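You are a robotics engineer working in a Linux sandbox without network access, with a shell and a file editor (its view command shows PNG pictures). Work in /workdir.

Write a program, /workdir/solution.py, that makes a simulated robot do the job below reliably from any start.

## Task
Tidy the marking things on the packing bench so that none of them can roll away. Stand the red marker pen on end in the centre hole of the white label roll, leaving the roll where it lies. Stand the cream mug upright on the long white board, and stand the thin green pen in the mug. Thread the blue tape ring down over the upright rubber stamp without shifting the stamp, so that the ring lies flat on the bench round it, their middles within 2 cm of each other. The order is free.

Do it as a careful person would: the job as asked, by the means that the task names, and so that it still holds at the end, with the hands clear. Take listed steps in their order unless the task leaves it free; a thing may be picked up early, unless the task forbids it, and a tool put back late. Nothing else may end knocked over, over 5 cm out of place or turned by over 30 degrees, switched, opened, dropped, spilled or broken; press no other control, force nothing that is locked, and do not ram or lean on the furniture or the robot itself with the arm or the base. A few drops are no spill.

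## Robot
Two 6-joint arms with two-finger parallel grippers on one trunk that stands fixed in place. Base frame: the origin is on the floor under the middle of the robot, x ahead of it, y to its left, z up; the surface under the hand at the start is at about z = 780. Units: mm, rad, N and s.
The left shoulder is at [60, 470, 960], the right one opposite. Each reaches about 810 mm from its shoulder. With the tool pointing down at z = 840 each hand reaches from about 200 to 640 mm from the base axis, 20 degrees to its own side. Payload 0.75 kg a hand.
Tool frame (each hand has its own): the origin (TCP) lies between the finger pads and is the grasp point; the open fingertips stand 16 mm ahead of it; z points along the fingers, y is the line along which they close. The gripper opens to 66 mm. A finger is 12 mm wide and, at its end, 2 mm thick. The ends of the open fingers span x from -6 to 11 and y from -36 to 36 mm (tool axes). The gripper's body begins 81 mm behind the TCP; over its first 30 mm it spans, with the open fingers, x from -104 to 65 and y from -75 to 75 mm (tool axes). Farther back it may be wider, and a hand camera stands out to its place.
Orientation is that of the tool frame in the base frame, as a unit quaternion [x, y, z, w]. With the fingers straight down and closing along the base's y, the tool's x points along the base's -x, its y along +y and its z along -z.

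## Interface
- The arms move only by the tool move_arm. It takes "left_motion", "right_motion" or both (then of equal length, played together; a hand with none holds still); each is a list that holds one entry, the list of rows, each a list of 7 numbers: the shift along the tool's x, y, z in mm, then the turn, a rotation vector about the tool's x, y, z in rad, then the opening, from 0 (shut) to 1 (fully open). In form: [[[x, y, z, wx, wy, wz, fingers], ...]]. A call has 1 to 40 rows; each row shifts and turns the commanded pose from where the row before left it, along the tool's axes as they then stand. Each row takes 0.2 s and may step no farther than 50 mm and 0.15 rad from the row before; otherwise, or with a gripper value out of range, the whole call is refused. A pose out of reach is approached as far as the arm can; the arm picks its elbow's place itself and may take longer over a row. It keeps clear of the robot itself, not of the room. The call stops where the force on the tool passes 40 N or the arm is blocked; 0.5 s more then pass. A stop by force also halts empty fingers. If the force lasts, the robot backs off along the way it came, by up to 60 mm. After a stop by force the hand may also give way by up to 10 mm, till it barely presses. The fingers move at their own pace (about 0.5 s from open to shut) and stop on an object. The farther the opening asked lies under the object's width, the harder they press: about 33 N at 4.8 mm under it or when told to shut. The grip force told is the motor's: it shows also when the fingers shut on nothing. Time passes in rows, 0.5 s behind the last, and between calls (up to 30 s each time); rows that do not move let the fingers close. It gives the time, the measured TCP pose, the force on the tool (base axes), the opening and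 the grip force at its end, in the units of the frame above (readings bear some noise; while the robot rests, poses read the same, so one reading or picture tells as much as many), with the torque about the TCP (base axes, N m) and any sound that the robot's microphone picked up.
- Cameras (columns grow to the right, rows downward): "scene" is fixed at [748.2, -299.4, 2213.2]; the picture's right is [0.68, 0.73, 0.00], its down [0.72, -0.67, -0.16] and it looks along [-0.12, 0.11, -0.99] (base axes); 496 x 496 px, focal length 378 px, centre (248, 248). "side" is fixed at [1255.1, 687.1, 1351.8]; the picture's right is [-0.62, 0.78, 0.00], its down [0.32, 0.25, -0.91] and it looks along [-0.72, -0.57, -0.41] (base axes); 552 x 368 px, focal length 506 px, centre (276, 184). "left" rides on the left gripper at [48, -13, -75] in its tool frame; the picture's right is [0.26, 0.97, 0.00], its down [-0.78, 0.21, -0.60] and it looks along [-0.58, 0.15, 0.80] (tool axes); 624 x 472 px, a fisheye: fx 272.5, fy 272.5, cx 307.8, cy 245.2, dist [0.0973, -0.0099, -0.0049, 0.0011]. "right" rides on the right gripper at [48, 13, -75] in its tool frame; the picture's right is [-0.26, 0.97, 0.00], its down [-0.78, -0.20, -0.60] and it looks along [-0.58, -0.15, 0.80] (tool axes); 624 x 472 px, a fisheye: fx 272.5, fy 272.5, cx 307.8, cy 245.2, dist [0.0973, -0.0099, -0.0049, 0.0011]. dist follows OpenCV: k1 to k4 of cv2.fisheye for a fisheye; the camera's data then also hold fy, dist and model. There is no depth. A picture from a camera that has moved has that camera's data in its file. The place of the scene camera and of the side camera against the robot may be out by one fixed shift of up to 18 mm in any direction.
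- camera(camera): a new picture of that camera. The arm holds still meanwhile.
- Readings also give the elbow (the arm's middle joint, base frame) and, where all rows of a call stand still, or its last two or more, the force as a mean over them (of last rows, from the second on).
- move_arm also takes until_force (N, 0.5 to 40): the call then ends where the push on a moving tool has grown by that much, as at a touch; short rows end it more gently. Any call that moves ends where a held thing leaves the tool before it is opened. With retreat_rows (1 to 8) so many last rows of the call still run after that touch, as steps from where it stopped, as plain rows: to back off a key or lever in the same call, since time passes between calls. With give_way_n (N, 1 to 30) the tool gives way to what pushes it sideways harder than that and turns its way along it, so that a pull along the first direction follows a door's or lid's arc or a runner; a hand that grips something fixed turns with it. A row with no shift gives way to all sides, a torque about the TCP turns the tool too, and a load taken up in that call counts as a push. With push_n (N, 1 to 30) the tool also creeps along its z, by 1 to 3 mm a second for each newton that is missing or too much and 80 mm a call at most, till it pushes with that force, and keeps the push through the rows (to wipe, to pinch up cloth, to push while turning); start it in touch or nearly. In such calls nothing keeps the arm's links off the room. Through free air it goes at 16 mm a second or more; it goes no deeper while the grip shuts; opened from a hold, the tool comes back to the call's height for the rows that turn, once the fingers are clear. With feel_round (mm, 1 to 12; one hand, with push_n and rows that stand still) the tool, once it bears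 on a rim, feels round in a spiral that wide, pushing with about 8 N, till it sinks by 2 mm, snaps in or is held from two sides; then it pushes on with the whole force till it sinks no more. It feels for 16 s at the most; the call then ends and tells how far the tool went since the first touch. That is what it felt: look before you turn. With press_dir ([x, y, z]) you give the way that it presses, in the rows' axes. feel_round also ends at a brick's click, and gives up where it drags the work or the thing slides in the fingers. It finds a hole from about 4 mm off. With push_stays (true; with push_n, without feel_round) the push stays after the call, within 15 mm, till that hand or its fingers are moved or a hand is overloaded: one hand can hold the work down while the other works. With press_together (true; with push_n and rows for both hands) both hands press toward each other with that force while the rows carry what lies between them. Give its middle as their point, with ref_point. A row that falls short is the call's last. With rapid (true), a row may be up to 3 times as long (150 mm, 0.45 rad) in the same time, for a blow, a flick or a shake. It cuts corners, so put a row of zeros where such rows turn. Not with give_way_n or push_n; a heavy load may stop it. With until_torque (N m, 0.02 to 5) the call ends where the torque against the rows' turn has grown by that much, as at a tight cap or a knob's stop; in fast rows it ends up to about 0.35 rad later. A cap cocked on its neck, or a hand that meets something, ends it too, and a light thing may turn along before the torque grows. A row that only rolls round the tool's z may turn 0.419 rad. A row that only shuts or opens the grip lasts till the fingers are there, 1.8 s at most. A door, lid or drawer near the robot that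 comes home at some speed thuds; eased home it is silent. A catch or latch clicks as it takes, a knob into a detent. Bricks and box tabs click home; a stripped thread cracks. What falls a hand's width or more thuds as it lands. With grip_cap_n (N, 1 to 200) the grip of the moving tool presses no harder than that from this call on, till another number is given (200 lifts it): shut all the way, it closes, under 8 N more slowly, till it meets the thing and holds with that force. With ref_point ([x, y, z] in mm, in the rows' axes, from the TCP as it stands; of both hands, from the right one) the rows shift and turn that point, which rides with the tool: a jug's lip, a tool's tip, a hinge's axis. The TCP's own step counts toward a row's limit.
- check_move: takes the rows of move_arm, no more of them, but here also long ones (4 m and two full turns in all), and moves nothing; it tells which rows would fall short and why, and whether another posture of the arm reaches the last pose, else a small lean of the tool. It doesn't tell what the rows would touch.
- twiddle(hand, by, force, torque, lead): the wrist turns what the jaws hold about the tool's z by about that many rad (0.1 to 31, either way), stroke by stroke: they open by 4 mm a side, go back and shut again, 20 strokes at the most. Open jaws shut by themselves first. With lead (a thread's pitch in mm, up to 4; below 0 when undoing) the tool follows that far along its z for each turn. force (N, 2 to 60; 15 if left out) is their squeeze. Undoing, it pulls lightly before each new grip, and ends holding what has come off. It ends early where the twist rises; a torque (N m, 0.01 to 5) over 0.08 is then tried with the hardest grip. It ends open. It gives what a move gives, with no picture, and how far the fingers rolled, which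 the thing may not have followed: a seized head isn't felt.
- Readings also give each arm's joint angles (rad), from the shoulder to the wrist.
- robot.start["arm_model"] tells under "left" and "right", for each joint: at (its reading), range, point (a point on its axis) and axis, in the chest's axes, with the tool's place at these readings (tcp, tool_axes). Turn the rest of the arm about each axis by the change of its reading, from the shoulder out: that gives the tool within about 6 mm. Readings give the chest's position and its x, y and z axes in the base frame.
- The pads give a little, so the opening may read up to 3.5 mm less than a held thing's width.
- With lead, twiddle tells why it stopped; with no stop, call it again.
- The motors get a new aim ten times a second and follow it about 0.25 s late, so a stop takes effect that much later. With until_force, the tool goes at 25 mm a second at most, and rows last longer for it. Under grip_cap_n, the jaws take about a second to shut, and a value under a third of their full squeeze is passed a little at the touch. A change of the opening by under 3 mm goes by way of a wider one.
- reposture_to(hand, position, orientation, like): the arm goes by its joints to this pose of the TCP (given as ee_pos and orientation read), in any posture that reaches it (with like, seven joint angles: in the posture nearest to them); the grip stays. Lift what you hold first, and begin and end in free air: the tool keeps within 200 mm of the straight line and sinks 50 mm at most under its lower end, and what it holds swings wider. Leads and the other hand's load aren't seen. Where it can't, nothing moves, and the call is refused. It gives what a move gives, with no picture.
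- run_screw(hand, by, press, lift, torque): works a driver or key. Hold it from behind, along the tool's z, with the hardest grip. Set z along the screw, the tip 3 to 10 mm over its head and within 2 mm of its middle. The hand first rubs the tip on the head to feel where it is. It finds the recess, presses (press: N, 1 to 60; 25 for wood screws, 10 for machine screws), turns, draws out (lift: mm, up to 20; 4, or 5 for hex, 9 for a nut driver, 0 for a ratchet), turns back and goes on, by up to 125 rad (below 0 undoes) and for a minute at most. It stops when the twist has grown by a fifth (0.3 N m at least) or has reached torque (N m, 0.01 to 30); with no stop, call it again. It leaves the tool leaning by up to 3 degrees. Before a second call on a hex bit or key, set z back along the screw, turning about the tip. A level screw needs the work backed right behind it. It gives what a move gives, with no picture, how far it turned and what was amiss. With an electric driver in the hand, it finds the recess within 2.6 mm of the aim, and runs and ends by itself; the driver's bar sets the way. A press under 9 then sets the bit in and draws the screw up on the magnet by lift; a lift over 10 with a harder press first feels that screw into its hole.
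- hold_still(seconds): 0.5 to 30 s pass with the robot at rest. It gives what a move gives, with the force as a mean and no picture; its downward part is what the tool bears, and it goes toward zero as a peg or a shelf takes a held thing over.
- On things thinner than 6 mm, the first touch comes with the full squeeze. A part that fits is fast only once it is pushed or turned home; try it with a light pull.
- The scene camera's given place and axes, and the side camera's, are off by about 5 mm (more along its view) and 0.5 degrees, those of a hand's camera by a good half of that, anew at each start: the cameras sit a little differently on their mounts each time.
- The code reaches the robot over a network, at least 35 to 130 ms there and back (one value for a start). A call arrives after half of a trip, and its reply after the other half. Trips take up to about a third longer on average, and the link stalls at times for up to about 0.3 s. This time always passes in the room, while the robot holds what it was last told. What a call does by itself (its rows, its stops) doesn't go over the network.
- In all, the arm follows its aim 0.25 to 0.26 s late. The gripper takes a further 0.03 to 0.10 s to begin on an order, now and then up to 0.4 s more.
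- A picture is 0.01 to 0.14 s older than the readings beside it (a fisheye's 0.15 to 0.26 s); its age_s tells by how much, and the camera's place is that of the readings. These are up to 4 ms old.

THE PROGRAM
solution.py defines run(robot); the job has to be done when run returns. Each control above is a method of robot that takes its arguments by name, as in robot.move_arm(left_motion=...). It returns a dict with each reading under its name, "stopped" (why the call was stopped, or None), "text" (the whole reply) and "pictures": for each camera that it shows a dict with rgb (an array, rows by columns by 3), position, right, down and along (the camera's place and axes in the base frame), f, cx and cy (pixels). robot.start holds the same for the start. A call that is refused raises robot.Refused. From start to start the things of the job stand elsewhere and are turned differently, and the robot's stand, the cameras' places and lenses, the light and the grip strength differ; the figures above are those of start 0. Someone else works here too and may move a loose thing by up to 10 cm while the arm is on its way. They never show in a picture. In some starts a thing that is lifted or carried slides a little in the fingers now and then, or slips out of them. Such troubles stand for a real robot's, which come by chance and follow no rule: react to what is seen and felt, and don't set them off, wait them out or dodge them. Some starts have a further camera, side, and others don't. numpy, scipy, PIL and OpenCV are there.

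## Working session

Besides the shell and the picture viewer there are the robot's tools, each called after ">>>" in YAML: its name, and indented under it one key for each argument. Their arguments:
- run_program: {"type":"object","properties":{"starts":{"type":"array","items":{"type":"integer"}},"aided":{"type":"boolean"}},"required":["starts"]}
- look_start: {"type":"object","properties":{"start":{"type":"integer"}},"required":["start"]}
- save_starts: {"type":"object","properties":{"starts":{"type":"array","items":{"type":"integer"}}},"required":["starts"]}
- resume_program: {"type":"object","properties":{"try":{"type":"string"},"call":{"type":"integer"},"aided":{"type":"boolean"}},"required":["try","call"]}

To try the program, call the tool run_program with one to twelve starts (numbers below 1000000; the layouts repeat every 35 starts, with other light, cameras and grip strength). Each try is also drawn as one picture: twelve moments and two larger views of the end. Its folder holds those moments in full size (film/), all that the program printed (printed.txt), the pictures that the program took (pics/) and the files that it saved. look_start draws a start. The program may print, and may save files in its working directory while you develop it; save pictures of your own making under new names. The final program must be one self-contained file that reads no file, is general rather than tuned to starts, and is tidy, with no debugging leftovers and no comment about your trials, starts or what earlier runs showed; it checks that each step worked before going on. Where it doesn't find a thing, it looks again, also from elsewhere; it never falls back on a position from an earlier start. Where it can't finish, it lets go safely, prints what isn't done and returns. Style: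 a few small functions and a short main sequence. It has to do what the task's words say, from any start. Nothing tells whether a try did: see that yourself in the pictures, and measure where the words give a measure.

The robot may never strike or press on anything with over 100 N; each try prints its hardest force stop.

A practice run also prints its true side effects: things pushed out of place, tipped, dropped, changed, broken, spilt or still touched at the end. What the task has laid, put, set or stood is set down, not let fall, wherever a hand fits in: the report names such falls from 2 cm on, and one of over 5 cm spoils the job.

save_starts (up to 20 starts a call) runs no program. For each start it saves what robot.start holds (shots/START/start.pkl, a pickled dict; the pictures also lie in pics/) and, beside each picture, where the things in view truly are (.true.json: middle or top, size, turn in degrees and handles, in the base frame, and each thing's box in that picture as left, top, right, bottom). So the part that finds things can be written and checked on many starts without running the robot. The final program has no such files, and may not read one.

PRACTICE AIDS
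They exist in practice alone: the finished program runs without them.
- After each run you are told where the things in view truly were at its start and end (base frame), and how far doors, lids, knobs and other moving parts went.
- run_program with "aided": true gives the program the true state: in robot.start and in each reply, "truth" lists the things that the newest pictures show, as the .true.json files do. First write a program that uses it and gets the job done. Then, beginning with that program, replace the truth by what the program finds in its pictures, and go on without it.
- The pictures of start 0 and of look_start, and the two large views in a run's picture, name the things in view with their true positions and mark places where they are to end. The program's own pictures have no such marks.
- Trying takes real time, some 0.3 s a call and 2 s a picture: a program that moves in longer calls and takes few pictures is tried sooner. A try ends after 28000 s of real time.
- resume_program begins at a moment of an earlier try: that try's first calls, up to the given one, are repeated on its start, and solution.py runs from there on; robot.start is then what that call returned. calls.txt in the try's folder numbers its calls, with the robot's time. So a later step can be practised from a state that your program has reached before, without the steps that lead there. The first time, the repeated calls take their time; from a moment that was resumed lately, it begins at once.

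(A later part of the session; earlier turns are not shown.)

```bash
cd /workdir && cat src/e_arm.py src/f_plan.py src/g_work.py
```

```text
# ---------------------------------------------------------------- moving an arm

JOINT_SIGNS = {"left": np.array([-1, 1, 1, -1, 1, -1]), "right": np.ones(6)}
# Friction keeps a joint this far behind its command, and farther by the second value per mm of its lever.
FRICTION = np.array([3, 6, 7, 3, 3, 3]) * 1e-3, np.array([0, 0.024, 0, 0, 0.01, 0]) * 1e-3
ROW_SHIFT, ROW_TURN, MOST_ROWS = 45.0, 0.14, 40


class Arm:
    """One arm: its readings, and moves along joint paths with the joints' friction made up for."""

    def __init__(self, robot, hand):
        model, chest = robot.start["arm_model"][hand], np.array(robot.start["chest position"])
        tool = frame(chest + model["tcp"], Rotation.from_matrix(np.transpose(model["tool_axes"])).as_matrix())
        self.robot, self.hand, self.shoulder = robot, hand, chest + model["point"][1]
        self.mount = inv(tool) @ camera_pose(robot.start["pictures"][hand])
        self.pose, self.width, self.opening = tool, robot.start[hand + "_grip_width"], FULL_OPENING
        self.q = self.command = inverse(self.shoulder, tool)
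        self.play, self.lead = np.zeros(6), np.zeros(6)

    def note(self, pose):
        """Take in a new reading of the tool's pose."""
        q = inverse(self.shoulder, pose)
        self.pose, self.q, self.play = pose, q, np.clip(self.play + (q - self.q) / 0.01, -1, 1)

    def rows(self, commands):
        poses = [forward(self.shoulder, q)[0] for q in commands]
        return np.array([step_between(a, b) for a, b in zip(poses, poses[1:])])

    def send(self, rows):
        """Play rows of steps at the present opening."""
        rows = np.c_[rows, np.full(len(rows), self.opening / FULL_OPENING)].tolist()
        for first in range(0, len(rows), MOST_ROWS):
            reply = self.robot.move_arm(**{self.hand + "_motion": [rows[first:first + MOST_ROWS]]})
            self.note(frame(reply[self.hand + "_ee_pos"], Rotation.from_quat(reply[self.hand + "_orientation"]).as_matrix()))
            self.width = reply[self.hand + "_grip_width"]
            if reply["stopped"]:
                self.command, self.lead = self.q, np.zeros(6)
                raise Trouble(f"the {self.hand} arm stopped: {reply['stopped']}")

    def follow(self, path, pace=1.0):
        """Pass through these joint angles, easing in and out, and come to rest."""
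        path = np.vstack([self.q, np.clip(path, JOINT_LOW, JOINT_HIGH)])
        levers = np.abs([forward(self.shoulder, q)[1] for q in path[1:]])
        leads = np.sign(np.diff(path, axis=0)) * (FRICTION[0] + FRICTION[1] * levers)
        offset = self.command - self.lead - self.q
        commands = np.vstack([self.command, path + np.vstack([leads[0], leads]) + offset])
        sizes = norm(self.rows(commands).reshape(-1, 2, 3), axis=2) / [ROW_SHIFT, ROW_TURN]
        way = np.r_[0, np.cumsum(sizes.max(axis=1))] / pace
        count = int(way[-1]) + 3
        speeds = np.minimum(np.minimum(np.arange(count), np.arange(count)[::-1]) * 0.45 + 0.3, 1)
        marks = np.r_[0, np.cumsum(speeds) / speeds.sum(), 1] * way[-1]
        self.command, self.lead = commands[-1], leads[-1]
        self.send(self.rows(np.transpose([np.interp(marks, way, joint) for joint in commands.T])))

    def grip(self, opening):
        self.opening = min(opening, FULL_OPENING)
        self.send(np.zeros((2, 6)))


# ---------------------------------------------------------------- choosing grips and ways

Plan = namedtuple("Plan", "cost grip goal")
GRIP_OPENING = 44.0
FURNITURE = [box((-300, -2000, 0), (2000, 2000, BENCH_Z)), box((-300, -600, 0), (178, 600, 833)),
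             box((-300, -45, 0), (100, 45, 2000))]
BODY = np.r_[grid(np.linspace(-104, 65, 9), np.linspace(-75, 75, 7), [-81, -111]), grid([-45, 45], [-45, 45], [-160, -220])]
SIDES = turn(Z, around(2))


def finger_points(width):
    heights = np.arange(15, -81, -8)
    sections = np.transpose([np.interp(heights, FINGER[::-1, 0], column) for column in FINGER[::-1].T])
    corners = np.vstack([finger_corners(sections, width, side) for side in (1, -1)])
    return np.linspace(corners[:, :2], corners[:, 2:], 4).reshape(-1, 3)


def clearance(points, things, furniture=FURNITURE):
    """The least distance of each set of points from the things and the furniture."""
    gaps = [solid(points) for solid in furniture] + [distance_to(name, pose, points) for name, pose in things.items()]
    return np.min(gaps, axis=(0, -1))


def crowding(tools, width, things):
    """The cost of the hand's nearness to anything at these tool poses; the fingers may touch the bench."""
    fingers = clearance(apply(tools, finger_points(width)), things, FURNITURE[1:])
    body = clearance(apply(tools, BODY), things)
    return 3 * ramp(fingers, 15, 0) ** 2 + 3 * ramp(body, 30, 0) ** 2 + np.where((fingers < 2) | (body < 6), np.inf, 0)


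def strain(arm, tools, heights):
    """The cost of the joints' nearness to their limits at these tool poses and at some heights above them."""
    q = np.array([inverse(arm.shoulder, raised(tools, height)) for height in (0, *heights)])
    room = np.minimum(q - JOINT_LOW, JOINT_HIGH - q).min(axis=0) / [1, 0.25, 0.7, 1, 1, 1]
    unfit = (room.min(axis=-1) < 0.12) | (np.ptp(q, axis=0).max(axis=-1) > 1.2)
    return np.sum(ramp(room, 0.7, 0) ** 2, axis=-1) + np.where(unfit, np.inf, 0)


def leaning(side, degrees):
    """Tool axes that close along y; with a positive lean the camera is on the upper side."""
    return turn(Z, side * np.pi) @ FINGERS_DOWN @ turn(Y, np.radians(degrees))


def rim_grips(radius, height, depth, bearings, leans, best_lean):
    """Grips on a round wall, as tool poses in the thing's frame, and their costs."""
    bearing, side, lean = grid(bearings, [0, 1], leans).T
    tools = turn(Z, np.radians(bearing - 90)) @ frame([0, radius, height]) @ leaning(side, lean) @ frame([-3, 0, depth - 15])
    return tools, ((lean - best_lean) / 40) ** 2


def rod_grips(depth, spots, best_spot):
    """Grips across a lying rod, with the fingertips this deep below its axis."""
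    spot, side, lean = grid(spots, [0, 1], np.arange(-35, 36, 5)).T
    tips = frame(np.c_[spot, 0 * spot, 4.5 * np.abs(np.sin(np.radians(lean))) - depth])
    tools = turn(Y, -np.pi / 2) @ tips @ leaning(side, lean) @ frame([-3, 0, -15])
    return tools, ((np.abs(lean) - 30) / 25) ** 2 + 0.5 * (lean < 0) + ((np.abs(spot) - best_spot) / 40) ** 2


def on_board():
    """Poses of the mug in the board's frame, and their costs."""
    x, y, heading = grid([-24, -12, 0, 12, 24], np.linspace(-136, 136, 19), around(24)).T
    margin = np.minimum(71 - np.abs(x), 186 - np.abs(y))
    return frame(np.c_[x, y, 0 * x + 16]) @ turn(Z, heading), ramp(margin, 75, 45) ** 2


def in_mug():
    heading, slant, end = grid(around(36), np.arange(-20, 21, 5), [0, 180]).T
    return frame(50 * Z) @ turn(Z, heading) @ turn(Y, np.radians(slant)) @ frame(
        np.outer(71 - 43 / np.cos(np.radians(slant)), Z)) @ turn(Y, np.radians(end)), (slant / 25) ** 2


def centred(height):
    return frame(height * Z) @ turn(Z, around(72)), np.zeros(72)


def choose(arm, name, pose, grips, goals, lift, things):
    """The best pair of a grip on the thing at this pose and a goal for it; with no pose it is held already."""
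    tools, costs = grips
    if pose is not None:
        costs = costs + strain(arm, pose @ tools, (50, 100))
        fit = np.isfinite(costs)
        tools, costs = tools[fit], costs[fit] + crowding(pose @ tools[fit], GRIP_OPENING, things)
    best = Plan(np.inf, None, None)
    for i in np.argsort(costs):
        if costs[i] >= best.cost:
            break
        places, start = goals[0] @ tools[i], arm.q if pose is None else inverse(arm.shoulder, pose @ tools[i])
        totals = costs[i] + goals[1] + 0.15 * norm(inverse(arm.shoulder, places) - start, axis=1)
        open_goals = np.flatnonzero(totals < best.cost)
        totals[open_goals] += strain(arm, places[open_goals], (lift,))
        for j in np.argsort(totals)[:80]:
            if totals[j] >= best.cost:
                break
            total = totals[j] + crowding(places[j], SHAPES[name].thickness + 10, things)
            if total < best.cost:
                best = Plan(total, tools[i], j)
    if best.grip is None:
        raise Trouble(f"the {arm.hand} arm has no way to move the {name}")
    return best


# ---------------------------------------------------------------- working

Job = namedtuple("Job", "words hand target grips goals lift stages squeeze")
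JOBS = {
    "mug": Job("stand the mug on the board", "left", "board",
               rim_grips(36, 95, 23, np.arange(60, 301, 20), np.arange(0, -56, -5), 0), on_board(), 25, (), 0),
    "pen": Job("stand the pen in the mug", "left", "mug", rod_grips(5, [-45, -37, 37, 45], 37), in_mug(), 105, (50,), 0),
    "tape": Job("thread the tape ring over the stamp", "right", "stamp",
                rim_grips(0, 25, 19, np.arange(0, 360, 15), [0], 0), centred(0), 92, (26, 9), FULL_OPENING),
    "marker": Job("stand the marker in the roll", "left", "roll", rod_grips(7, [-10, 5, 20, 35], 5), centred(67.5), 60, (48, 28), 0),
}
PARKING = {"left": (270, 560, 1040), "right": (270, -560, 1040)}
LOOKOUTS = [(310, 300, 0), (310, 20, 0), (480, 220, -15)]


class Cell:
    """The robot, with what it knows of the bench."""

    def __init__(self, robot):
        self.robot, self.arms = robot, {hand: Arm(robot, hand) for hand in PARKING}
        self.map = Map(self.arms)
        for camera in ("scene", *self.arms):
            self.study(View(camera, robot.start["pictures"][camera]), SHAPES)

    def study(self, view, sought):
        """Learn from a picture, searching it for the sought things; returns the names of all that were seen."""
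        if view.camera in self.arms:
            arm = self.arms[view.camera]
            arm.note(view.read_pose @ inv(arm.mount))
            self.map.drift(view.camera)
            self.map.calibrate_mount(view, arm.width)
            view.hide_fingers(inv(self.map.camera(view)) @ self.map.tool(view.camera), arm.width)
        return {name for name in SHAPES
                if (name in sought and name not in self.map.holder and self.map.find(view, name))
                or (name in self.map.anchors and self.map.track(view, name))}

    def look(self, camera, *sought):
        return self.study(View(camera, self.robot.camera(camera=camera)["pictures"][camera]), sought)

    def joints(self, hand, tool):
        """The joint readings at which the tool truly has this pose."""
        shoulder = self.arms[hand].shoulder
        q = inverse(shoulder, tool)
        for _ in range(3):
            q = inverse(shoulder, tool @ inv(self.map.correction(hand, q)))
        return q

    def move(self, hand, tool, pace=0.6, within=np.inf):
        """Move the tool in a straight line, and correct it until it is within this distance of the pose."""
        for _ in range(4):
            start = self.map.tool(hand)
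            self.arms[hand].follow([self.joints(hand, start @ twist(share * step_between(start, tool)))
                                    for share in np.linspace(1 / 6, 1, 6)], pace)
            if norm(step_between(self.map.tool(hand), tool)[:3] @ tool[:3, :3].T * [1, 1, 0.6]) < within:
                return

    def travel(self, hand, tool, pace=1.0):
        """Go to a pose by the joints, rising as far as the hand and its load need to clear what is on the way."""
        arm = self.arms[hand]
        path = np.linspace(arm.q, self.joints(hand, tool), 24)
        tools = np.array([forward(arm.shoulder, q)[0] @ self.map.correction(hand, q) for q in path])
        points = np.vstack([BODY[::2], finger_points(arm.opening)[::5]] + [
            apply(self.map.anchors[name], np.vstack(SHAPES[name].outline(-999 * Z + 99 * X))[:, :3]) for name in self.map.holder])
        heights = np.arange(0, 160, 10)
        gaps = clearance(apply(raised(tools, heights[:, None]), points), self.map.resting())
        lifts = np.max((gaps < np.clip(gaps[0, [0, -1]].min() - 3, 10, 25)) * (heights[:, None] + 10), axis=0)
        lifts = maximum_filter1d(np.minimum(np.maximum.accumulate(lifts), np.maximum.accumulate(lifts[::-1])[::-1]), 7)
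        lifts = uniform_filter1d(lifts.astype(float), 5)
        lifted = [inverse(arm.shoulder, raised(forward(arm.shoulder, q)[0], lift)) for q, lift in zip(path, lifts)]
        arm.follow(np.unwrap([*lifted, path[-1]], axis=0), pace)

    def park(self, hand):
        if norm(self.arms[hand].pose[:3, 3] - PARKING[hand]) > 60:
            self.travel(hand, frame(PARKING[hand]) @ FINGERS_DOWN)

    def locate(self, hand, name):
        """Make sure that a thing's place is known, looking from more and more places."""
        if name in self.map.anchors or name in self.look(hand, name) or name in self.look("scene", name):
            return
        for x, y, lean in LOOKOUTS:
            self.travel(hand, frame([x, y * np.sign(PARKING[hand][1]), 1020]) @ leaning(0, lean))
            if name in self.look(hand, name) or name in self.look("scene", name):
                return
        raise Trouble(f"the {name} is nowhere to be seen")

    def plan(self, hand, name):
        job, held = JOBS[name], name in self.map.holder
        grips = ((inv(self.map.pose(name)) @ self.map.tool(hand))[None], np.zeros(1)) if held else job.grips
        goals = self.map.pose(job.target) @ job.goals[0], job.goals[1]
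        return choose(self.arms[hand], name, None if held else self.map.pose(name), grips, goals, job.lift, self.map.resting(name))


def apart(a, b):
    """How far two poses are apart, counting a turn by the way that it makes at 50 mm."""
    return norm(step_between(a, b) * [1, 1, 1, 50, 50, 50])


def approach(cell, hand, name, plan):
    """Bring the open fingers round a thing, looking on the way; False if it is not where it was thought to be."""
    planned = cell.map.pose(name) @ plan.grip
    cell.arms[hand].opening = GRIP_OPENING
    cell.travel(hand, raised(planned, 35) @ frame(-65 * Z))
    for height, within in ((35, 3), (0, 1.2), (None, None)):
        if name not in cell.look(hand, name):
            cell.map.forget(name)
            break
        grip = cell.map.pose(name) @ plan.grip
        if apart(grip, planned) > (25 if height else 6):
            break
        if height is None:
            return True
        planned = grip
        cell.move(hand, raised(grip, height), within=within)
    cell.move(hand, raised(planned, 60))
    return False


def pick(cell, hand, name):
    """Grip a thing and lift it a little."""
    arm, job = cell.arms[hand], JOBS[name]
    for _ in range(5):
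        cell.locate(hand, job.target)
        cell.locate(hand, name)
        plan = cell.plan(hand, name)
        if approach(cell, hand, name, plan):
            break
    else:
        raise Trouble(f"the {name} is never where it was seen")
    arm.grip(job.squeeze)
    cell.map.assume(name, cell.map.pose(name), IN_HAND, hand)
    cell.move(hand, raised(cell.map.tool(hand), 25), 0.4)
    if name not in cell.look(hand):
        raise Trouble(f"the {name} is not in the hand")
    return plan


def place(cell, hand, name, plan):
    """Carry the held thing to its goal, lower it there in stages and let go."""
    arm, job = cell.arms[hand], JOBS[name]

    def tool_at(height):
        goal = cell.map.pose(job.target) @ job.goals[0][plan.goal]
        return raised(goal, height) @ inv(cell.map.pose(name)) @ cell.map.tool(hand)

    cell.travel(hand, tool_at(job.lift) @ frame(-30 * Z), 0.7)
    for height in (job.lift, *job.stages):
        cell.map.assume(name, cell.map.pose(name), IN_HAND, hand)
        cell.look(hand, job.target)
        cell.move(hand, tool_at(height), 0.4, 0.8)
    cell.look(hand)
    cell.move(hand, tool_at(-3), 0.3)
    cell.look(hand)
    arm.grip(arm.width + (-10 if job.squeeze else 24))
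    cell.map.assume(name, cell.map.pose(name), IN_HAND)
    cell.look(hand)
    cell.move(hand, raised(cell.map.tool(hand), 90 if name != "mug" else 45))
    cell.move(hand, cell.map.tool(hand) @ frame(-50 * Z))
    cell.look(hand)


def run(robot):
    cell = Cell(robot)
    for name, job in JOBS.items():
        try:
            cell.park("left" if job.hand == "right" else "right")
            place(cell, job.hand, name, pick(cell, job.hand, name))
        except Trouble as trouble:
            print(trouble)
            cell.look(job.hand)
            cell.look("scene")
            cell.arms[job.hand].grip(GRIP_OPENING)
            cell.map.forget(name)
            cell.move(job.hand, raised(cell.map.tool(job.hand), 80))
```

```bash
cd /workdir && cat dev/tail.py dev/rl.py dev/t_start.py dev/t_plan.py dev/lib.py
```

```text
# ---- development logging
import pickle as _pk, time as _tm, traceback as _tb, types as _ty
np.set_printoptions(precision=2,suppress=True,linewidth=200)
_TN={'tape':'masking tape','roll':'large label roll','stamp':'rubber stamp','marker':'marker pen','mug':'mug','board':'stop board','pen':'pen'}
_L={'n':0,'truth':None,'looks':[],'call':0,'q':[]}
class _Proxy:
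    def __init__(s,r): s.r=r;s.start=r.start;s.Refused=r.Refused;_L['truth']=r.start.get('truth')
    def __getattr__(s,k):
        def f(**a):
            r=getattr(s.r,k)(**a);_L['call']+=1
            if k=='camera': _L['truth']=r.get('truth')
            else:
                h=a.get('hand') or ('left' if 'left_motion' in a else 'right')
                who='/'.join(f.name for f in _tb.extract_stack()[-6:-2] if f.name not in('run','follow','g'))
                print(f"#{_L['call']} t={r['time_s']} {h[0]} {who} n={len(a.get(h+'_motion',[[]])[0])} p={r[h+'_ee_pos']} F={r[h+'_contact_force']} w={r[h+'_grip_width']} gf={r[h+'_grasp_force']}",r['stopped'] or '',[l for l in r['text'].split('\n') if 'sound' in l or 'short' in l] or '')
            return r
        return f
def _err(M,n):
    P=M.pose(n);t=[t for t in _L['truth'] or [] if t['name']==_TN[n]]
    c=apply(P,{'mug':[18.5,0,47.5],'tape':[0,0,12.5],'roll':[0,0,21],'stamp':[0,0,39],'board':[0,0,8]}.get(n,[0,0,0]))[0]
    tl=np.degrees(np.arccos(np.clip(P[2,2],-1,1)))
    return (f"{np.round(c-t[0]['centre'],1)} tilt {tl:.0f}/{t[0].get('tilt')}" if t else f"at {c.round(1)} tilt {tl:.0f}")
_study=Cell.study;_fit=View.fit;_upd=Map.update
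def _u(s,view,name,fit):
    _L['q'].append((name,round(float(fit.quality),2)));return _upd(s,view,name,fit)
Map.update=_u
def _s(s,view,sought):
    M=s.map;t=_tm.process_time();_L['q']=[]
    snap=dict(call=_L['call'],camera=view.camera,picture=view.picture,sought=list(sought),truth=_L['truth'],map=copy.deepcopy({k:v for k,v in vars(M).items() if k!='arms'}),arms={h:copy.deepcopy({k:v for k,v in vars(a).items() if k!='robot'}) for h,a in s.arms.items()})
    seen=_study(s,view,sought);snap['seen']=seen;_L['looks'].append(snap);q=dict(_L['q'])
    print(f"#{_L['call']} LOOK{len(_L['looks'])-1} {view.camera} {list(sought)} {_tm.process_time()-t:.1f}s fing={q.get(None)} | "+' | '.join(f"{n}{'*' if n in M.holder else ''} q{q.get(n)} {_err(M,n)}" for n in SHAPES if n in seen),'MISSED',[n for n in [*sought,*M.holder] if n not in seen] or '')
    return seen
Cell.study=_s
_choose=choose
def choose(arm,name,pose,*a):
    p=_choose(arm,name,pose,*a)
    T=arm.pose if pose is None else pose@p.grip
    print('PLAN',arm.hand,name,round(p.cost,2),'lean',round(np.degrees(np.arccos(min(1,-T[2,2])))*np.sign(T[2,0])),inverse(arm.shoulder,T),'goal',p.goal)
    return p
_move=Cell.move
def g(s,hand,tool,*a,**k):
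    r=_move(s,hand,tool,*a,**k);T=s.map.tool(hand)
    print('     miss',(T-tool)[:3,3].round(1),(step_between(tool,T)[3:]*1e3).round(),'slack',((s.arms[hand].command-s.arms[hand].q)*1e3).round(),'q',s.arms[hand].q);return r
Cell.move=g
_run=run
def run(robot):
    try: _run(_Proxy(robot))
    finally: _pk.dump(_L['looks'],open('looks.pkl','wb'))
"""rl.py RUN i j k ... : replay looks offline and draw them"""
from lib import *
def load(run):
    return pickle.load(open(glob.glob(f'/workdir/runs/{run}')[0]+'/looks.pkl','rb'))
def cell_of(s):
    s=copy.deepcopy(s);c=Cell.__new__(Cell);c.arms={}
    for h,d in s['arms'].items():
        a=Arm.__new__(Arm);vars(a).update(d);c.arms[h]=a
    c.map=Map(c.arms);vars(c.map).update(s['map'])
    return c,View(s['camera'],s['picture'])
def terr(M,n,truth):
    P=M.pose(n);t=[t for t in truth or [] if t['name']==TN[n]]
    c=apply(P,{'mug':[18.5,0,47.5],'tape':[0,0,12.5],'roll':[0,0,21],'stamp':[0,0,39],'board':[0,0,8]}.get(n,[0,0,0]))[0]
    return np.round(c-t[0]['centre'],1) if t else None
if __name__=='__main__':
    ims=[];labs=[]
    for a in sys.argv[1:]:
        if '_' in a: L=load(a);continue
        s=L[int(a)];c,v=cell_of(s);seen=c.study(v,s['sought'])
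        print(a,s['call'],s['camera'],s['sought'],'was',s['seen'],'now',{n:terr(c.map,n,s['truth']) for n in seen})
        ims.append(draw(c.map,v));labs.append(f"{a} {' '.join(seen)}")
    mont(ims,'/workdir/view/a.png',min(3,len(ims)),1 if len(ims)>2 else 1.5,labs)
from lib import *
from summ import truth
ims=[]
for s in map(int,sys.argv[1:]):
    st=pickle.load(open(f'/workdir/shots/{s}/start.pkl','rb'));T=truth(s)
    arms={h:FakeArm(h,st) for h in('left','right')};M=Map(arms);t=time.time()
    for c in('scene','left','right'):
        v=View(c,st['pictures'][c])
        if c in arms:
            arms[c].see(v);M.calibrate_mount(v,66);v.hide_fingers(inv(M.camera(v))@M.tool(c),66)
        got=[n for n in SHAPES if M.find(v,n)]
        print(s,c,' '.join(('' if n in got else '~')+err(M,n,T) for n in SHAPES),M.state[M.index[c][:3]],round(time.time()-t,1))
        ims.append(draw(M,v))
mont(ims[:9],'/workdir/view/a.png',3)
from lib import *
from summ import truth
def tposes(T):
    P={}
    for n in SHAPES:
        if TN[n] in T:
            p,y=truthxy(T[TN[n]]);P[n]=frame([*p,780])@turn(Z,np.radians(y))@SHAPES[n].rest
    return P
def desc(T):
    return f'p{T[:3,3].round()} lean{np.degrees(np.arccos(-T[2,2]))*np.sign(T[2,0]):.0f}'
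if __name__=='__main__':
  for s in map(int,sys.argv[1:]):
    st=pickle.load(open(f'/workdir/shots/{s}/start.pkl','rb'));P=tposes(truth(s))
    if 'stamp' not in P: P['stamp']=frame([450,0,780])@turn(Z,np.pi/2)
    arms={h:FakeArm(h,st) for h in('left','right')}
    for n,h,tg,g,G,lift in [('mug','left','board',rim_grips(37,95,np.arange(60,301,20),np.arange(0,-56,-5),0),on_board(),30),
                  ('pen','left','mug',rod_grips(5,[-45,-37,37,45],37),in_mug(),105),
                  ('tape','right','stamp',rim_grips(47,30,np.arange(0,360,15),[-45,-35,-25,25,35],-30),centred(0),95),
                  ('marker','left','roll',rod_grips(7,[-10,5,20,35],5),centred(67.5),60)]:
        t=time.time();a=arms[h]
        oth={k:v for k,v in P.items() if k!=n}
        try: p=choose(a,n,P[n],g,(P[tg]@G[0],G[1]),lift,oth)
        except Trouble as e: print(s,e);continue
        goal=P[tg]@G[0][p.goal]
        print(s,n,round(p.cost,2),desc(P[n]@p.grip),inverse(a.shoulder,P[n]@p.grip),'->',desc(goal@p.grip),inverse(a.shoulder,goal@p.grip),G[0][p.goal][:2,3],'fc',clearance(apply(goal@p.grip,finger_points(SHAPES[n].thickness+10)),oth).round(),round(time.time()-t,1))
        P[n]=goal
import os;os.environ["OPENBLAS_NUM_THREADS"]="1"
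import glob,pickle,json,sys,os,time
src=''.join(open(f).read() for f in sorted(glob.glob('/workdir/src/[a-z]_*.py')))
open('/tmp/libsrc.py','w').write(src)
exec(compile(src,'/tmp/libsrc.py','exec'))
np.set_printoptions(precision=2,suppress=True,linewidth=220)
from mont import mont
TN={'tape':'masking tape','roll':'large label roll','stamp':'rubber stamp','marker':'marker pen','mug':'mug','board':'stop board','pen':'pen'}
class FakeArm:
    def __init__(s,h,st):
        s.hand=h;m=st['arm_model'][h];s.shoulder=np.array(m['point'][1])+[0,0,960];s.play=np.zeros(6)
        s.mount=inv(frame(np.array(m['tcp'])+[0,0,960],Rotation.from_matrix(np.array(m['tool_axes']).T).as_matrix()))@View(h,st['pictures'][h]).read_pose;s.q=None
    def see(s,v,w=66):
        s.pose=v.read_pose@inv(s.mount);q=inverse(s.shoulder,s.pose)
        if s.q is not None: s.play=np.clip(s.play+(q-s.q)/.01,-1,1)
        s.q=q
def truthxy(t):
    p=np.array(t['centre'][:2]);a=np.radians(t['yaw'])
    if t['name']=='mug': p=p-18.5*np.array([np.cos(a),np.sin(a)])
    return p,t['yaw']
def err(M,n,T):
    if n not in M.anchors: return f'{n}:MISSING'
    if TN[n] not in T: return f'{n}:?'
    P=M.pose(n)@inv(SHAPES[n].rest);p,y=truthxy(T[TN[n]]);k=360/SHAPES[n].symmetry
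    dy=(np.degrees(np.arctan2(P[1,0],P[0,0]))-y+k/2)%k-k/2
    d=P[:2,3]-p
    return f'{n}:{d[0]:.0f},{d[1]:.0f}'+(f',{dy:.0f}d' if k>10 else '')
def draw(M,v,s=1):
    im=cv2.resize(v.picture['rgb'][...,::-1].copy(),None,fx=s,fy=s,interpolation=cv2.INTER_CUBIC)
    for c in cv2.findContours(cv2.resize((v.free>.5).astype('u1'),None,fx=s,fy=s),cv2.RETR_LIST,cv2.CHAIN_APPROX_NONE)[0]: cv2.polylines(im,[c],True,(0,140,255))
    for n in M.anchors:
        T=inv(M.camera(v))@M.pose(n);rows,_=M.outline(v,n)(T)
        for p in (v.project(apply(T,rows[:,:3]))+.5)*s-.5: cv2.circle(im,(int(p[0]*16),int(p[1]*16)),12,(255,0,255),-1,cv2.LINE_AA,4)
    return im
cv2.setNumThreads(1)
```

```bash
cd /workdir && cat dev/mont.py dev/summ.py; ls shots | tr '\n' ' '; ls runs/004_start0 runs/004_start0/pics | head -70; cat runs/004_start0/printed.txt | cut -c1-330 | head -120
```

```text
import sys,cv2,numpy as np
def mont(files,out,cols=4,scale=1.0,labels=None):
    ims=[cv2.imread(f) if isinstance(f,str) else f for f in files]
    h=max(i.shape[0] for i in ims);w=max(i.shape[1] for i in ims)
    rows=(len(ims)+cols-1)//cols
    M=np.zeros((rows*h,cols*w,3),np.uint8)
    for k,i in enumerate(ims):
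        r,c=divmod(k,cols);M[r*h:r*h+i.shape[0],c*w:c*w+i.shape[1]]=i
        lab=labels[k] if labels else (files[k][-28:] if isinstance(files[k],str) else str(k))
        cv2.putText(M,str(lab),(c*w+4,r*h+16),0,0.55,(0,255,255),1,cv2.LINE_AA)
    if scale!=1: M=cv2.resize(M,None,fx=scale,fy=scale,interpolation=cv2.INTER_AREA if scale<1 else cv2.INTER_CUBIC)
    cv2.imwrite(out,M)
if __name__=='__main__':
    mont(sys.argv[4:],sys.argv[1],int(sys.argv[2]),float(sys.argv[3]))
import json,glob,pickle,sys,os
import numpy as np
def truth(s):
    T={}
    for f in glob.glob(f'/workdir/shots/{s}/pics/*.true.json'):
        for t in json.load(open(f))['things']: T[t['name']]=t
    return T
if __name__=='__main__':
  S=sorted(int(x) for x in os.listdir('/workdir/shots'))
  names=set()
  for s in S: names|=set(truth(s))
  for n in sorted(names):
    print(n)
    for s in S:
        t=truth(s).get(n)
        if t: print('  ',s,t.get('centre',t.get('top')),t.get('size'),t.get('yaw'),t.get('tilt'),t.get('handles',''))
  for s in S:
    d=pickle.load(open(f'/workdir/shots/{s}/start.pkl','rb'))
    print(s,d['left_ee_pos'],d['right_ee_pos'],d['chest position'],[(c,p['rgb'].shape[:2],round(p['f']),p.get('model','')) for c,p in d['pictures'].items()],d['pictures']['scene']['position'])
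0 1 10 11 12 13 14 15 16 17 18 19 2 3 4 5 6 7 8 9 runs/004_start0:
calls.txt
film
film.png
looks.pkl
pics
printed.txt
solution.py

runs/004_start0/pics:
000_left.json
000_left.png
000_right.json
000_right.png
000_scene.json
000_scene.png
000_side.json
000_side.png
004_left.json
004_left.png
007_left.json
007_left.png
009_left.json
009_left.png
013_left.json
013_left.png
017_left.json
017_left.png
021_left.json
021_left.png
024_left.json
024_left.png
027_left.json
027_left.png
030_left.json
030_left.png
031_scene.json
031_scene.png
034_left.json
034_left.png
035_scene.json
035_scene.png
037_left.json
037_left.png
038_scene.json
038_scene.png
040_left.json
040_left.png
041_scene.json
041_scene.png
043_left.json
043_left.png
044_scene.json
044_scene.png
045_left.json
045_left.png
046_scene.json
046_scene.png
051_right.json
051_right.png
052_scene.json
052_scene.png
059_left.json
059_left.png
062_left.json
062_left.png
067_left.json
067_left.png
071_left.json
071_left.png
#0 LOOK0 scene ['tape', 'roll', 'stamp', 'marker', 'mug', 'board', 'pen'] 1.0s fing=None | tape q1.0 [4.4 8.  0.5] tilt 0/0 | roll q0.98 [ 8.7  5.3 -0. ] tilt 0/0 | stamp q0.71 [5.6 6.8 0. ] tilt 0/0 | marker q0.95 [12.8  5.3 -0.2] tilt 90/0 | mug q0.95 [11.   1.4  0.5] tilt 0/0 | board q0.64 [-9.4 -4.  -0. ] tilt 0/0 | pen q0.7
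#0 LOOK1 left ['tape', 'roll', 'stamp', 'marker', 'mug', 'board', 'pen'] 2.0s fing=1.0 | tape q0.94 [-0.2 -1.9  0.5] tilt 0/0 | roll q1.0 [ 1.6 -2.   0. ] tilt 0/0 | stamp q0.98 [ 0.9 -2.9  0. ] tilt 0/0 | marker q0.95 [ 3.6 -0.4 -0.3] tilt 90/0 | mug q0.76 [ 4.8 -1.3  0.6] tilt 0/0 | board q0.95 [17.3 -7.  -0. ] tilt 0/0 | pen 
#0 LOOK2 right ['tape', 'roll', 'stamp', 'marker', 'mug', 'board', 'pen'] 2.6s fing=0.98 | tape q0.98 [ 0.9 -3.5  0.5] tilt 0/0 | roll q1.0 [ 2.7 -2.6 -0. ] tilt 0/0 | stamp q1.0 [ 1.6 -3.6  0. ] tilt 0/0 | marker q0.81 [ 4.7 -0.9 -0.3] tilt 90/0 | mug q1.0 [ 5.6 -1.6  0.6] tilt 0/0 | pen q0.7 [ 2.7  0.3 -0. ] tilt 90/0 MISSED [
#1 t=9.6 r park/travel n=16 p=[274.4, -553.1, 1041.9] F=[10.3, -3.3, 5.9] w=66.0 gf=0.1  
PLAN left mug 1.64 lean -40 [-0.45  0.35  1.94  0.8   1.1  -2.14] goal 940
#2 t=14.2 l pick/approach/travel n=14 p=[437.2, 383.0, 960.6] F=[7.4, -5.4, 1.4] w=44.0 gf=0.1  
#3 LOOK3 left ['mug'] 0.4s fing=0.92 |  MISSED ['mug']
#4 t=16.8 l approach/move n=6 p=[453.0, 422.5, 929.1] F=[1.9, -3.6, 6.9] w=44.0 gf=0.0  
     miss [-0.2 -0.4 -3.8] [1. 3. 2.] slack [ 4. 12. 11. 17. -1. -3.] q [-0.46  0.24  1.88  0.78  1.22 -2.02]
#5 LOOK4 left ['mug'] 0.4s fing=0.92 | mug q0.81 [ 20.2 -14.5   0.5] tilt 0/0 MISSED 
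PLAN left mug 1.68 lean -40 [-0.45  0.2   2.18  0.82  1.06 -2.25] goal 483
#6 t=20.4 l pick/approach/travel n=6 p=[382.6, 417.4, 963.2] F=[12.6, -5.7, -3.6] w=44.0 gf=0.0  
#7 LOOK5 left ['mug'] 0.5s fing=1.0 | mug q0.78 [ 15.1 -14.8   0.5] tilt 0/0 MISSED 
#8 t=22.7 l approach/move n=5 p=[390.1, 452.9, 938.3] F=[1.7, -3.6, 6.7] w=44.0 gf=0.0  
     miss [-3.3  1.1  1.6] [ 3.  2. -3.] slack [ 1. 17.  5. 10. -3. -2.] q [-0.47  0.05  2.13  0.79  1.22 -2.12]
PLAN left mug 1.67 lean -40 [-0.45  0.19  2.2   0.78  1.1  -2.3 ] goal 936
#9 t=25.2 l pick/approach/travel n=5 p=[368.3, 417.2, 957.4] F=[0.2, 1.3, -9.6] w=44.0 gf=0.0  
#10 LOOK6 left ['mug'] 0.5s fing=1.0 | mug q0.85 [ 14.8 -14.4   0.5] tilt 0/0 MISSED 
#11 t=27.8 l approach/move n=6 p=[380.6, 454.1, 914.5] F=[2.4, -2.6, 6.5] w=44.0 gf=0.1  
#12 t=29.2 l approach/move n=4 p=[378.7, 456.9, 912.0] F=[-1.9, -0.6, 3.7] w=44.0 gf=0.0  
     miss [-0.2  0.8  0.7] [ 1. -4.  4.] slack [ 6. 14.  3.  6.  7. -0.] q [-0.47  0.11  2.16  0.79  1.21 -2.25]
#13 LOOK7 left ['mug'] 0.5s fing=1.0 | mug q0.82 [ 14.7 -13.5   0.5] tilt 0/0 MISSED 
#14 t=31.7 l approach/move n=5 p=[380.2, 457.0, 877.3] F=[1.2, -3.3, 6.4] w=44.0 gf=0.0  
#15 t=33.1 l approach/move n=4 p=[379.9, 455.8, 874.5] F=[4.1, -1.8, 6.6] w=44.0 gf=0.0  
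     miss [ 0.2 -0.7 -1. ] [ 3.  8. -2.] slack [-1.  9. 11. 14.  0. -6.] q [-0.46  0.19  2.2   0.82  1.1  -2.34]
#16 LOOK8 left ['mug'] 0.5s fing=0.92 | mug q0.78 [ 14.2 -12.7   0.5] tilt 0/0 MISSED 
#17 t=35.1 l pick/grip n=2 p=[379.7, 455.7, 874.3] F=[-1.3, 0.6, 6.7] w=7.0 gf=33.3  
#18 t=37.0 l pick/move n=6 p=[376.7, 457.1, 895.1] F=[-0.5, -0.1, -13.3] w=7.0 gf=32.8  
     miss [-3.   1.5 -4.2] [-17.  -1.  13.] slack [  6. -28. -10.   9.  10.  -4.] q [-0.46  0.14  2.18  0.79  1.16 -2.27]
#19 LOOK9 left [] 0.4s fing=None | mug* q0.82 [ 15.  -11.5   0.5] tilt 2/1 MISSED 
#20 t=42.7 l place/travel n=22 p=[625.9, 98.2, 940.1] F=[12.8, -9.3, -1.7] w=7.0 gf=32.7  
#21 LOOK10 left ['board'] 0.6s fing=None |  MISSED ['board', 'mug']
#22 t=45.6 l place/move n=7 p=[640.3, 84.6, 900.2] F=[-31.3, 23.2, -4.6] w=7.0 gf=32.8  
#23 t=47.3 l place/move n=6 p=[641.2, 86.4, 896.5] F=[-3.1, 3.0, -2.5] w=7.0 gf=32.9 stopped in row 6 (left hand): the force on the tool passed its limit at 40 N (the readings are from after the stop); the commanded pose is now the measured one 
the left arm stopped: stopped in row 6 (left hand): the force on the tool passed its limit at 40 N (the readings are from after the stop); the commanded pose is now the measured one
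#24 LOOK11 left [] 0.3s fing=None |  MISSED ['mug']
#25 LOOK12 scene [] 0.2s fing=None | tape q1.0 [-0.9 -3.8  0.5] tilt 0/0 | roll q1.0 [ 0.7 -3.1 -0.1] tilt 0/0 | stamp q0.71 [-0.4 -3.8  0. ] tilt 0/0 | marker q0.95 [ 2.8 -1.6 -0.3] tilt 90/0 | board q0.91 [ 2.7 -8.1  0. ] tilt 0/0 | pen q0.7 [ 0.8 -0.3 -0. ] tilt 90/0 MISSED ['mug']
#26 t=49.5 l <module>/grip n=2 p=[640.7, 86.0, 897.4] F=[-20.2, 16.2, -3.6] w=43.9 gf=0.1  
#27 t=51.8 l move n=8 p=[638.1, 90.0, 985.6] F=[-11.8, 7.9, -4.9] w=43.9 gf=0.0  
     miss [-2.7  2.6  8.1] [ 2. -6.  3.] slack [  2. -10.  15.   4. -10.  -6.] q [-0.65  0.98  0.38  0.26  1.17 -0.38]
#28 LOOK13 left ['mug'] 0.8s fing=0.92 |  MISSED ['mug']
#29 LOOK14 scene ['mug'] 0.4s fing=None | tape q1.0 [-1.6 -3.4  0.5] tilt 0/0 | roll q1.0 [ 0.  -3.  -0.1] tilt 0/0 | stamp q0.71 [-1.1 -3.5  0. ] tilt 0/0 | marker q0.95 [ 2.  -1.6 -0.3] tilt 90/0 | board q0.98 [ 0.3 -7.5  0.1] tilt 0/0 | pen q0.73 [ 0.3 -0.1 -0. ] tilt 90/0 MISSED ['mug']
#30 t=56.9 l pick/locate/travel n=14 p=[312.2, 301.6, 1020.2] F=[12.7, -9.8, 2.0] w=43.9 gf=0.0  
#31 LOOK15 left ['mug'] 1.0s fing=1.0 | roll q1.0 [ 0.6 -3.3 -0.1] tilt 0/0 | stamp q1.0 at [ 440.3 -143.8  819.1] tilt 0 | marker q1.0 [ 2.6 -1.6 -0.3] tilt 90/0 | board q0.96 [ 0.8 -7.3  0.1] tilt 0/0 MISSED ['mug']
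#32 LOOK16 scene ['mug'] 0.5s fing=None | tape q1.0 [-1.5 -3.2  0.5] tilt 0/0 | roll q1.0 [ 0.2 -3.2 -0.1] tilt 0/0 | stamp q0.73 at [ 439.9 -143.5  819.1] tilt 0 | marker q0.95 [ 2.2 -1.6 -0.3] tilt 90/0 | board q1.0 [-0.4 -7.   0.1] tilt 0/0 | pen q0.75 [ 0.5 -0.2 -0. ] tilt 90/0 MISSED ['mug']
#33 t=61.7 l pick/locate/travel n=11 p=[306.3, 22.0, 1024.3] F=[-9.2, 18.6, -10.5] w=43.9 gf=0.1  
#34 LOOK17 left ['mug'] 1.1s fing=1.0 | tape q0.99 [-0.7 -3.7  0.5] tilt 0/0 | roll q1.0 [ 0.5 -3.5 -0.2] tilt 0/0 | stamp q1.0 [-0.5 -3.7  0. ] tilt 0/0 | marker q0.88 [ 2.3 -2.3 -0.3] tilt 90/0 | board q0.85 [-0.  -6.2  0.1] tilt 0/0 | pen q0.63 [ 0.6 -0.7 -0. ] tilt 90/0 MISSED ['mug']
#35 LOOK18 scene ['mug'] 0.4s fing=None | tape q1.0 [-0.9 -3.5  0.5] tilt 0/0 | roll q1.0 [ 0.3 -3.5 -0.2] tilt 0/0 | stamp q0.73 [-0.8 -3.6  0. ] tilt 0/0 | marker q0.67 [ 2.1 -2.3 -0.3] tilt 90/0 | board q1.0 [-0.6 -6.2  0.1] tilt 0/0 | pen q0.75 [ 0.4 -0.7 -0.1] tilt 90/0 MISSED ['mug']
#36 t=66.4 l pick/locate/travel n=10 p=[482.4, 219.5, 1008.5] F=[18.1, -14.0, 5.4] w=43.9 gf=0.0  
#37 LOOK19 left ['mug'] 0.5s fing=1.0 | board q0.93 [-0.7 -5.9  0.1] tilt 0/0 MISSED ['mug']
#38 LOOK20 scene ['mug'] 0.5s fing=None | tape q1.0 [-1.1 -3.3  0.5] tilt 0/0 | roll q0.99 [-0.  -3.5 -0.2] tilt 0/0 | stamp q0.73 [-1.  -3.5  0. ] tilt 0/0 | marker q0.95 [ 1.8 -2.4 -0.3] tilt 90/0 | board q1.0 [-1.1 -5.9  0.1] tilt 0/0 | pen q0.73 [ 0.2 -0.6 -0.1] tilt 90/0 MISSED ['mug']
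the mug is nowhere to be seen
#39 LOOK21 left [] 0.2s fing=1.0 | board q0.93 [-1.  -5.9  0.1] tilt 0/0 MISSED 
#40 LOOK22 scene [] 0.2s fing=None | tape q1.0 [-1.2 -3.2  0.5] tilt 0/0 | roll q0.99 [-0.1 -3.4 -0.2] tilt 0/0 | stamp q0.71 [-1.1 -3.4  0. ] tilt 0/0 | marker q0.95 [ 1.7 -2.4 -0.3] tilt 90/0 | board q1.0 [-1.3 -5.9  0.1] tilt 0/0 | pen q0.73 [ 0.2 -0.6 -0.1] tilt 90/0 MISSED 
#41 t=69.7 l <module>/grip n=2 p=[482.1, 220.0, 1008.8] F=[16.4, -11.1, 3.0] w=43.9 gf=0.1  
#42 t=71.8 l move n=7 p=[481.9, 221.3, 1089.4] F=[-20.3, 12.4, -12.7] w=43.9 gf=0.1  
     miss [-0.   1.3  0.6] [ 2. -1. -6.] slack [ -1.  26. -15.   4.   6.   1.] q [-0.6   0.35  1.01  0.17  1.59 -0.6 ]
#43 t=75.4 l park/travel n=14 p=[271.4, 566.7, 1043.6] F=[12.0, 4.7, 7.4] w=43.9 gf=0.0  
the right arm has no way to move the tape
#44 LOOK23 right [] 0.3s fing=1.0 | tape q0.98 [-2.1 -3.5  0.5] tilt 0/0 | stamp q0.71 at [ 439.1 -143.5  819.1] tilt 0 MISSED 
#45 LOOK24 scene [] 0.1s fing=None | tape q1.0 [-2.2 -3.4  0.5] tilt 0/0 | roll q1.0 [-0.7 -3.6 -0.2] tilt 0/0 | stamp q0.71 at [ 439.  -143.5  819.1] tilt 0 | marker q0.95 [ 1.2 -2.3 -0.3] tilt 90/0 | board q0.99 [-2.  -6.4  0.1] tilt 0/0 MISSED 
#46 t=80.2 r <module>/grip n=2 p=[272.8, -552.9, 1042.1] F=[-0.6, 1.3, -1.0] w=44.0 gf=0.1  
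#47 t=82.1 r move n=6 p=[273.5, -553.8, 1116.2] F=[-8.4, 1.7, -9.1] w=44.0 gf=0.1  
     miss [ 1.3 -0.9 -6. ] [-5. 13.  3.] slack [ 24.   1. -21. -17.  10.  13.] q [-0.44 -0.4   1.79  0.08  1.77 -0.38]
#48 t=83.8 r park/travel n=5 p=[275.6, -554.4, 1046.5] F=[10.9, -5.0, 6.0] w=44.0 gf=0.0  
PLAN left marker 2.19 lean 10 [-1.14  0.46  1.88  0.13  0.94  0.59] goal 47
#49 t=88.8 l pick/approach/travel n=17 p=[232.9, 132.4, 901.8] F=[1.5, -1.7, 0.4] w=43.9 gf=0.0  
#50 LOOK25 left ['marker'] 0.6s fing=0.75 | marker q0.87 [ 2.2 -2.  -0.4] tilt 90/0 | board q0.82 [-0.8 -6.7  0.2] tilt 0/0 MISSED 
#51 t=91.7 l approach/move n=7 p=[236.7, 134.6, 827.6] F=[0.9, -4.3, 6.0] w=43.9 gf=0.1  
#52 t=93.2 l approach/move n=4 p=[236.9, 138.9, 826.9] F=[4.9, -14.9, -6.2] w=43.9 gf=0.2  
     miss [-0.4 -0.4 -3.7] [3. 5. 3.] slack [  6. -17.  10. -22.  -1.  14.] q [-1.16  0.4   1.86  0.17  1.03  0.59]
#53 LOOK26 left ['marker'] 0.5s fing=0.87 | marker q0.91 [ 2.7 -2.5 -0.4] tilt 90/0 MISSED 
#54 t=95.5 l approach/move n=5 p=[238.8, 139.1, 798.1] F=[1.0, -4.5, 6.0] w=43.9 gf=0.1  
#55 t=97.0 l approach/move n=4 p=[236.7, 139.6, 796.7] F=[-5.7, 14.3, 3.4] w=43.9 gf=0.0  
#56 t=98.5 l approach/move n=4 p=[239.5, 139.1, 796.5] F=[-4.1, 8.3, 4.4] w=43.9 gf=0.0  
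     miss [ 0.8 -0.2  0.4] [-3.  1.  4.] slack [  4.  26. -11. -20.   1.  14.] q [-1.15  0.46  1.88  0.18  0.94  0.58]
#57 LOOK27 left ['marker'] 0.4s fing=0.6 | marker q0.91 [ 2.7 -2.5 -0.4] tilt 90/0 MISSED 
#58 t=100.9 l pick/grip n=2 p=[239.8, 138.7, 795.8] F=[-4.4, 6.5, 5.2] w=15.5 gf=32.9  
#59 t=102.8 l pick/move n=6 p=[238.8, 140.3, 817.1] F=[-1.0, 1.7, -10.4] w=15.5 gf=33.4  
     miss [-1.1  1.7 -3.9] [10. 10.  1.] slack [  3. -16.  -9. -21.   7.  11.] q [-1.15  0.42  1.87  0.17  1.01  0.59]
#60 LOOK28 left [] 0.3s fing=0.6 | marker* q0.98 [ 2.2 -1.4  0.1] tilt 89/3 MISSED 
#61 t=108.8 l place/travel n=24 p=[372.3, 67.4, 922.1] F=[-5.2, 3.6, 5.1] w=15.5 gf=32.8  
#62 LOOK29 left ['roll'] 0.4s fing=0.62 | stamp q0.97 [-1.2 -4.1 -0. ] tilt 0/0 | marker* q0.9 [ 1.5 -0.9 -2.5] tilt 3/90 MISSED ['roll']
#63 t=111.3 l place/move n=6 p=[358.9, 48.5, 910.7] F=[17.5, -9.4, -8.7] w=15.5 gf=33.2  
#64 t=113.0 l place/move n=5 p=[357.2, 47.4, 913.3] F=[-15.3, 10.3, 3.4] w=15.5 gf=32.9  
#65 t=114.4 l place/move n=4 p=[358.7, 47.0, 910.8] F=[0.2, 0.5, 3.5] w=15.5 gf=32.8  
#66 t=115.9 l place/move n=4 p=[357.0, 46.8, 909.6] F=[13.2, -8.8, -7.5] w=15.5 gf=33.1  
     miss [-0.8 -0.4 -1. ] [ 1. -0. -6.] slack [ -1. -16.  11.  -1.   1.   7.] q [-0.58  0.76  1.44 -1.34  1.48  2.17]
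#67 LOOK30 left ['roll'] 0.4s fing=0.55 | stamp q0.92 [-1.1 -4.1 -0.1] tilt 0/0 | marker* q0.92 [ 1.6 -0.3 -2. ] tilt 0/88 MISSED ['roll']
#68 t=118.2 l place/move n=5 p=[357.0, 46.3, 901.3] F=[-4.5, 3.1, 4.9] w=15.5 gf=33.1  
#69 t=119.7 l place/move n=4 p=[359.5, 47.8, 898.8] F=[-16.6, 8.6, 4.0] w=15.5 gf=32.9  
     miss [0.5 0.2 0.7] [-6.  1.  3.] slack [  4.  27. -13.   4.   8.   3.] q [-0.57  0.78  1.44 -1.34  1.47  2.21]
#70 LOOK31 left ['roll'] 0.4s fing=0.57 | stamp q0.92 [-0.9 -4.5 -0.1] tilt 0/0 | marker* q0.94 [ 1.1 -0.5 -1.9] tilt 0/88 MISSED ['roll']
#71 t=122.0 l place/move n=5 p=[357.8, 45.6, 879.8] F=[-13.3, 10.0, 4.6] w=15.5 gf=32.5  
#72 t=123.4 l place/move n=4 p=[358.5, 47.1, 878.5] F=[-15.9, 9.0, 5.8] w=15.5 gf=33.1  
     miss [-0.4  0.   0.3] [ 5. -3. -2.] slack [ 4. 21. -3.  2.  0. -2.] q [-0.57  0.83  1.43 -1.34  1.47  2.23]
#73 LOOK32 left [] 0.3s fing=0.62 | roll q0.98 [-0.4 -2.5 -0.2] tilt 0/0 | marker* q0.87 [ 0.2 -2.6 -2.2] tilt 0/88 MISSED 
#74 t=125.8 l place/move n=6 p=[358.2, 49.7, 851.0] F=[-12.1, 8.0, 6.5] w=15.5 gf=33.2  
     miss [-1.4 -1.6  3.7] [ 1.  3. -1.] slack [ 5. 25. -1. -1. -7. 11.] q [-0.57  0.89  1.42 -1.34  1.46  2.29]
#75 LOOK33 left [] 0.3s fing=0.68 | roll q0.88 [-0.5 -2.3 -0.2] tilt 0/0 | marker* q0.96 [ 0.  -3.2 -2. ] tilt 0/87 MISSED 
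#76 t=128.4 l place/grip n=2 p=[358.3, 49.6, 851.0] F=[2.6, -1.4, 0.0] w=39.5 gf=0.0  
#77 LOOK34 left [] 0.3s fing=0.93 | roll q0.84 [-1.7 -3.4 -0.2] tilt 0/0 | marker q0.7 [-1.3 -6.6 -1.7] tilt 2/91 MISSED 
#78 t=131.2 l place/move n=8 p=[358.6, 50.8, 935.0] F=[-1.6, -0.4, -8.5] w=39.5 gf=0.1  
     miss [-2.7  0.4 -3.3] [ 8. -3. -9.] slack [  3. -22.   1.  -4.  -3.   2.] q [-0.57  0.71  1.43 -1.32  1.5   2.12]
#79 t=133.1 l place/move n=6 p=[386.7, 90.1, 945.4] F=[-14.0, 6.2, 1.4] w=39.5 gf=0.1  
     miss [-0.9 -0.5 -0. ] [ 1. -6.  4.] slack [ 4. 11. -2.  1. -6. -5.] q [-0.47  0.71  1.4  -1.27  1.59  2.11]
#80 LOOK35 left [] 0.6s fing=0.93 | stamp q0.86 [-2.9 -4.9 -0.1] tilt 0/0 | marker q0.85 [-1.4 -4.8 -0.5] tilt 2/90 MISSED 
```

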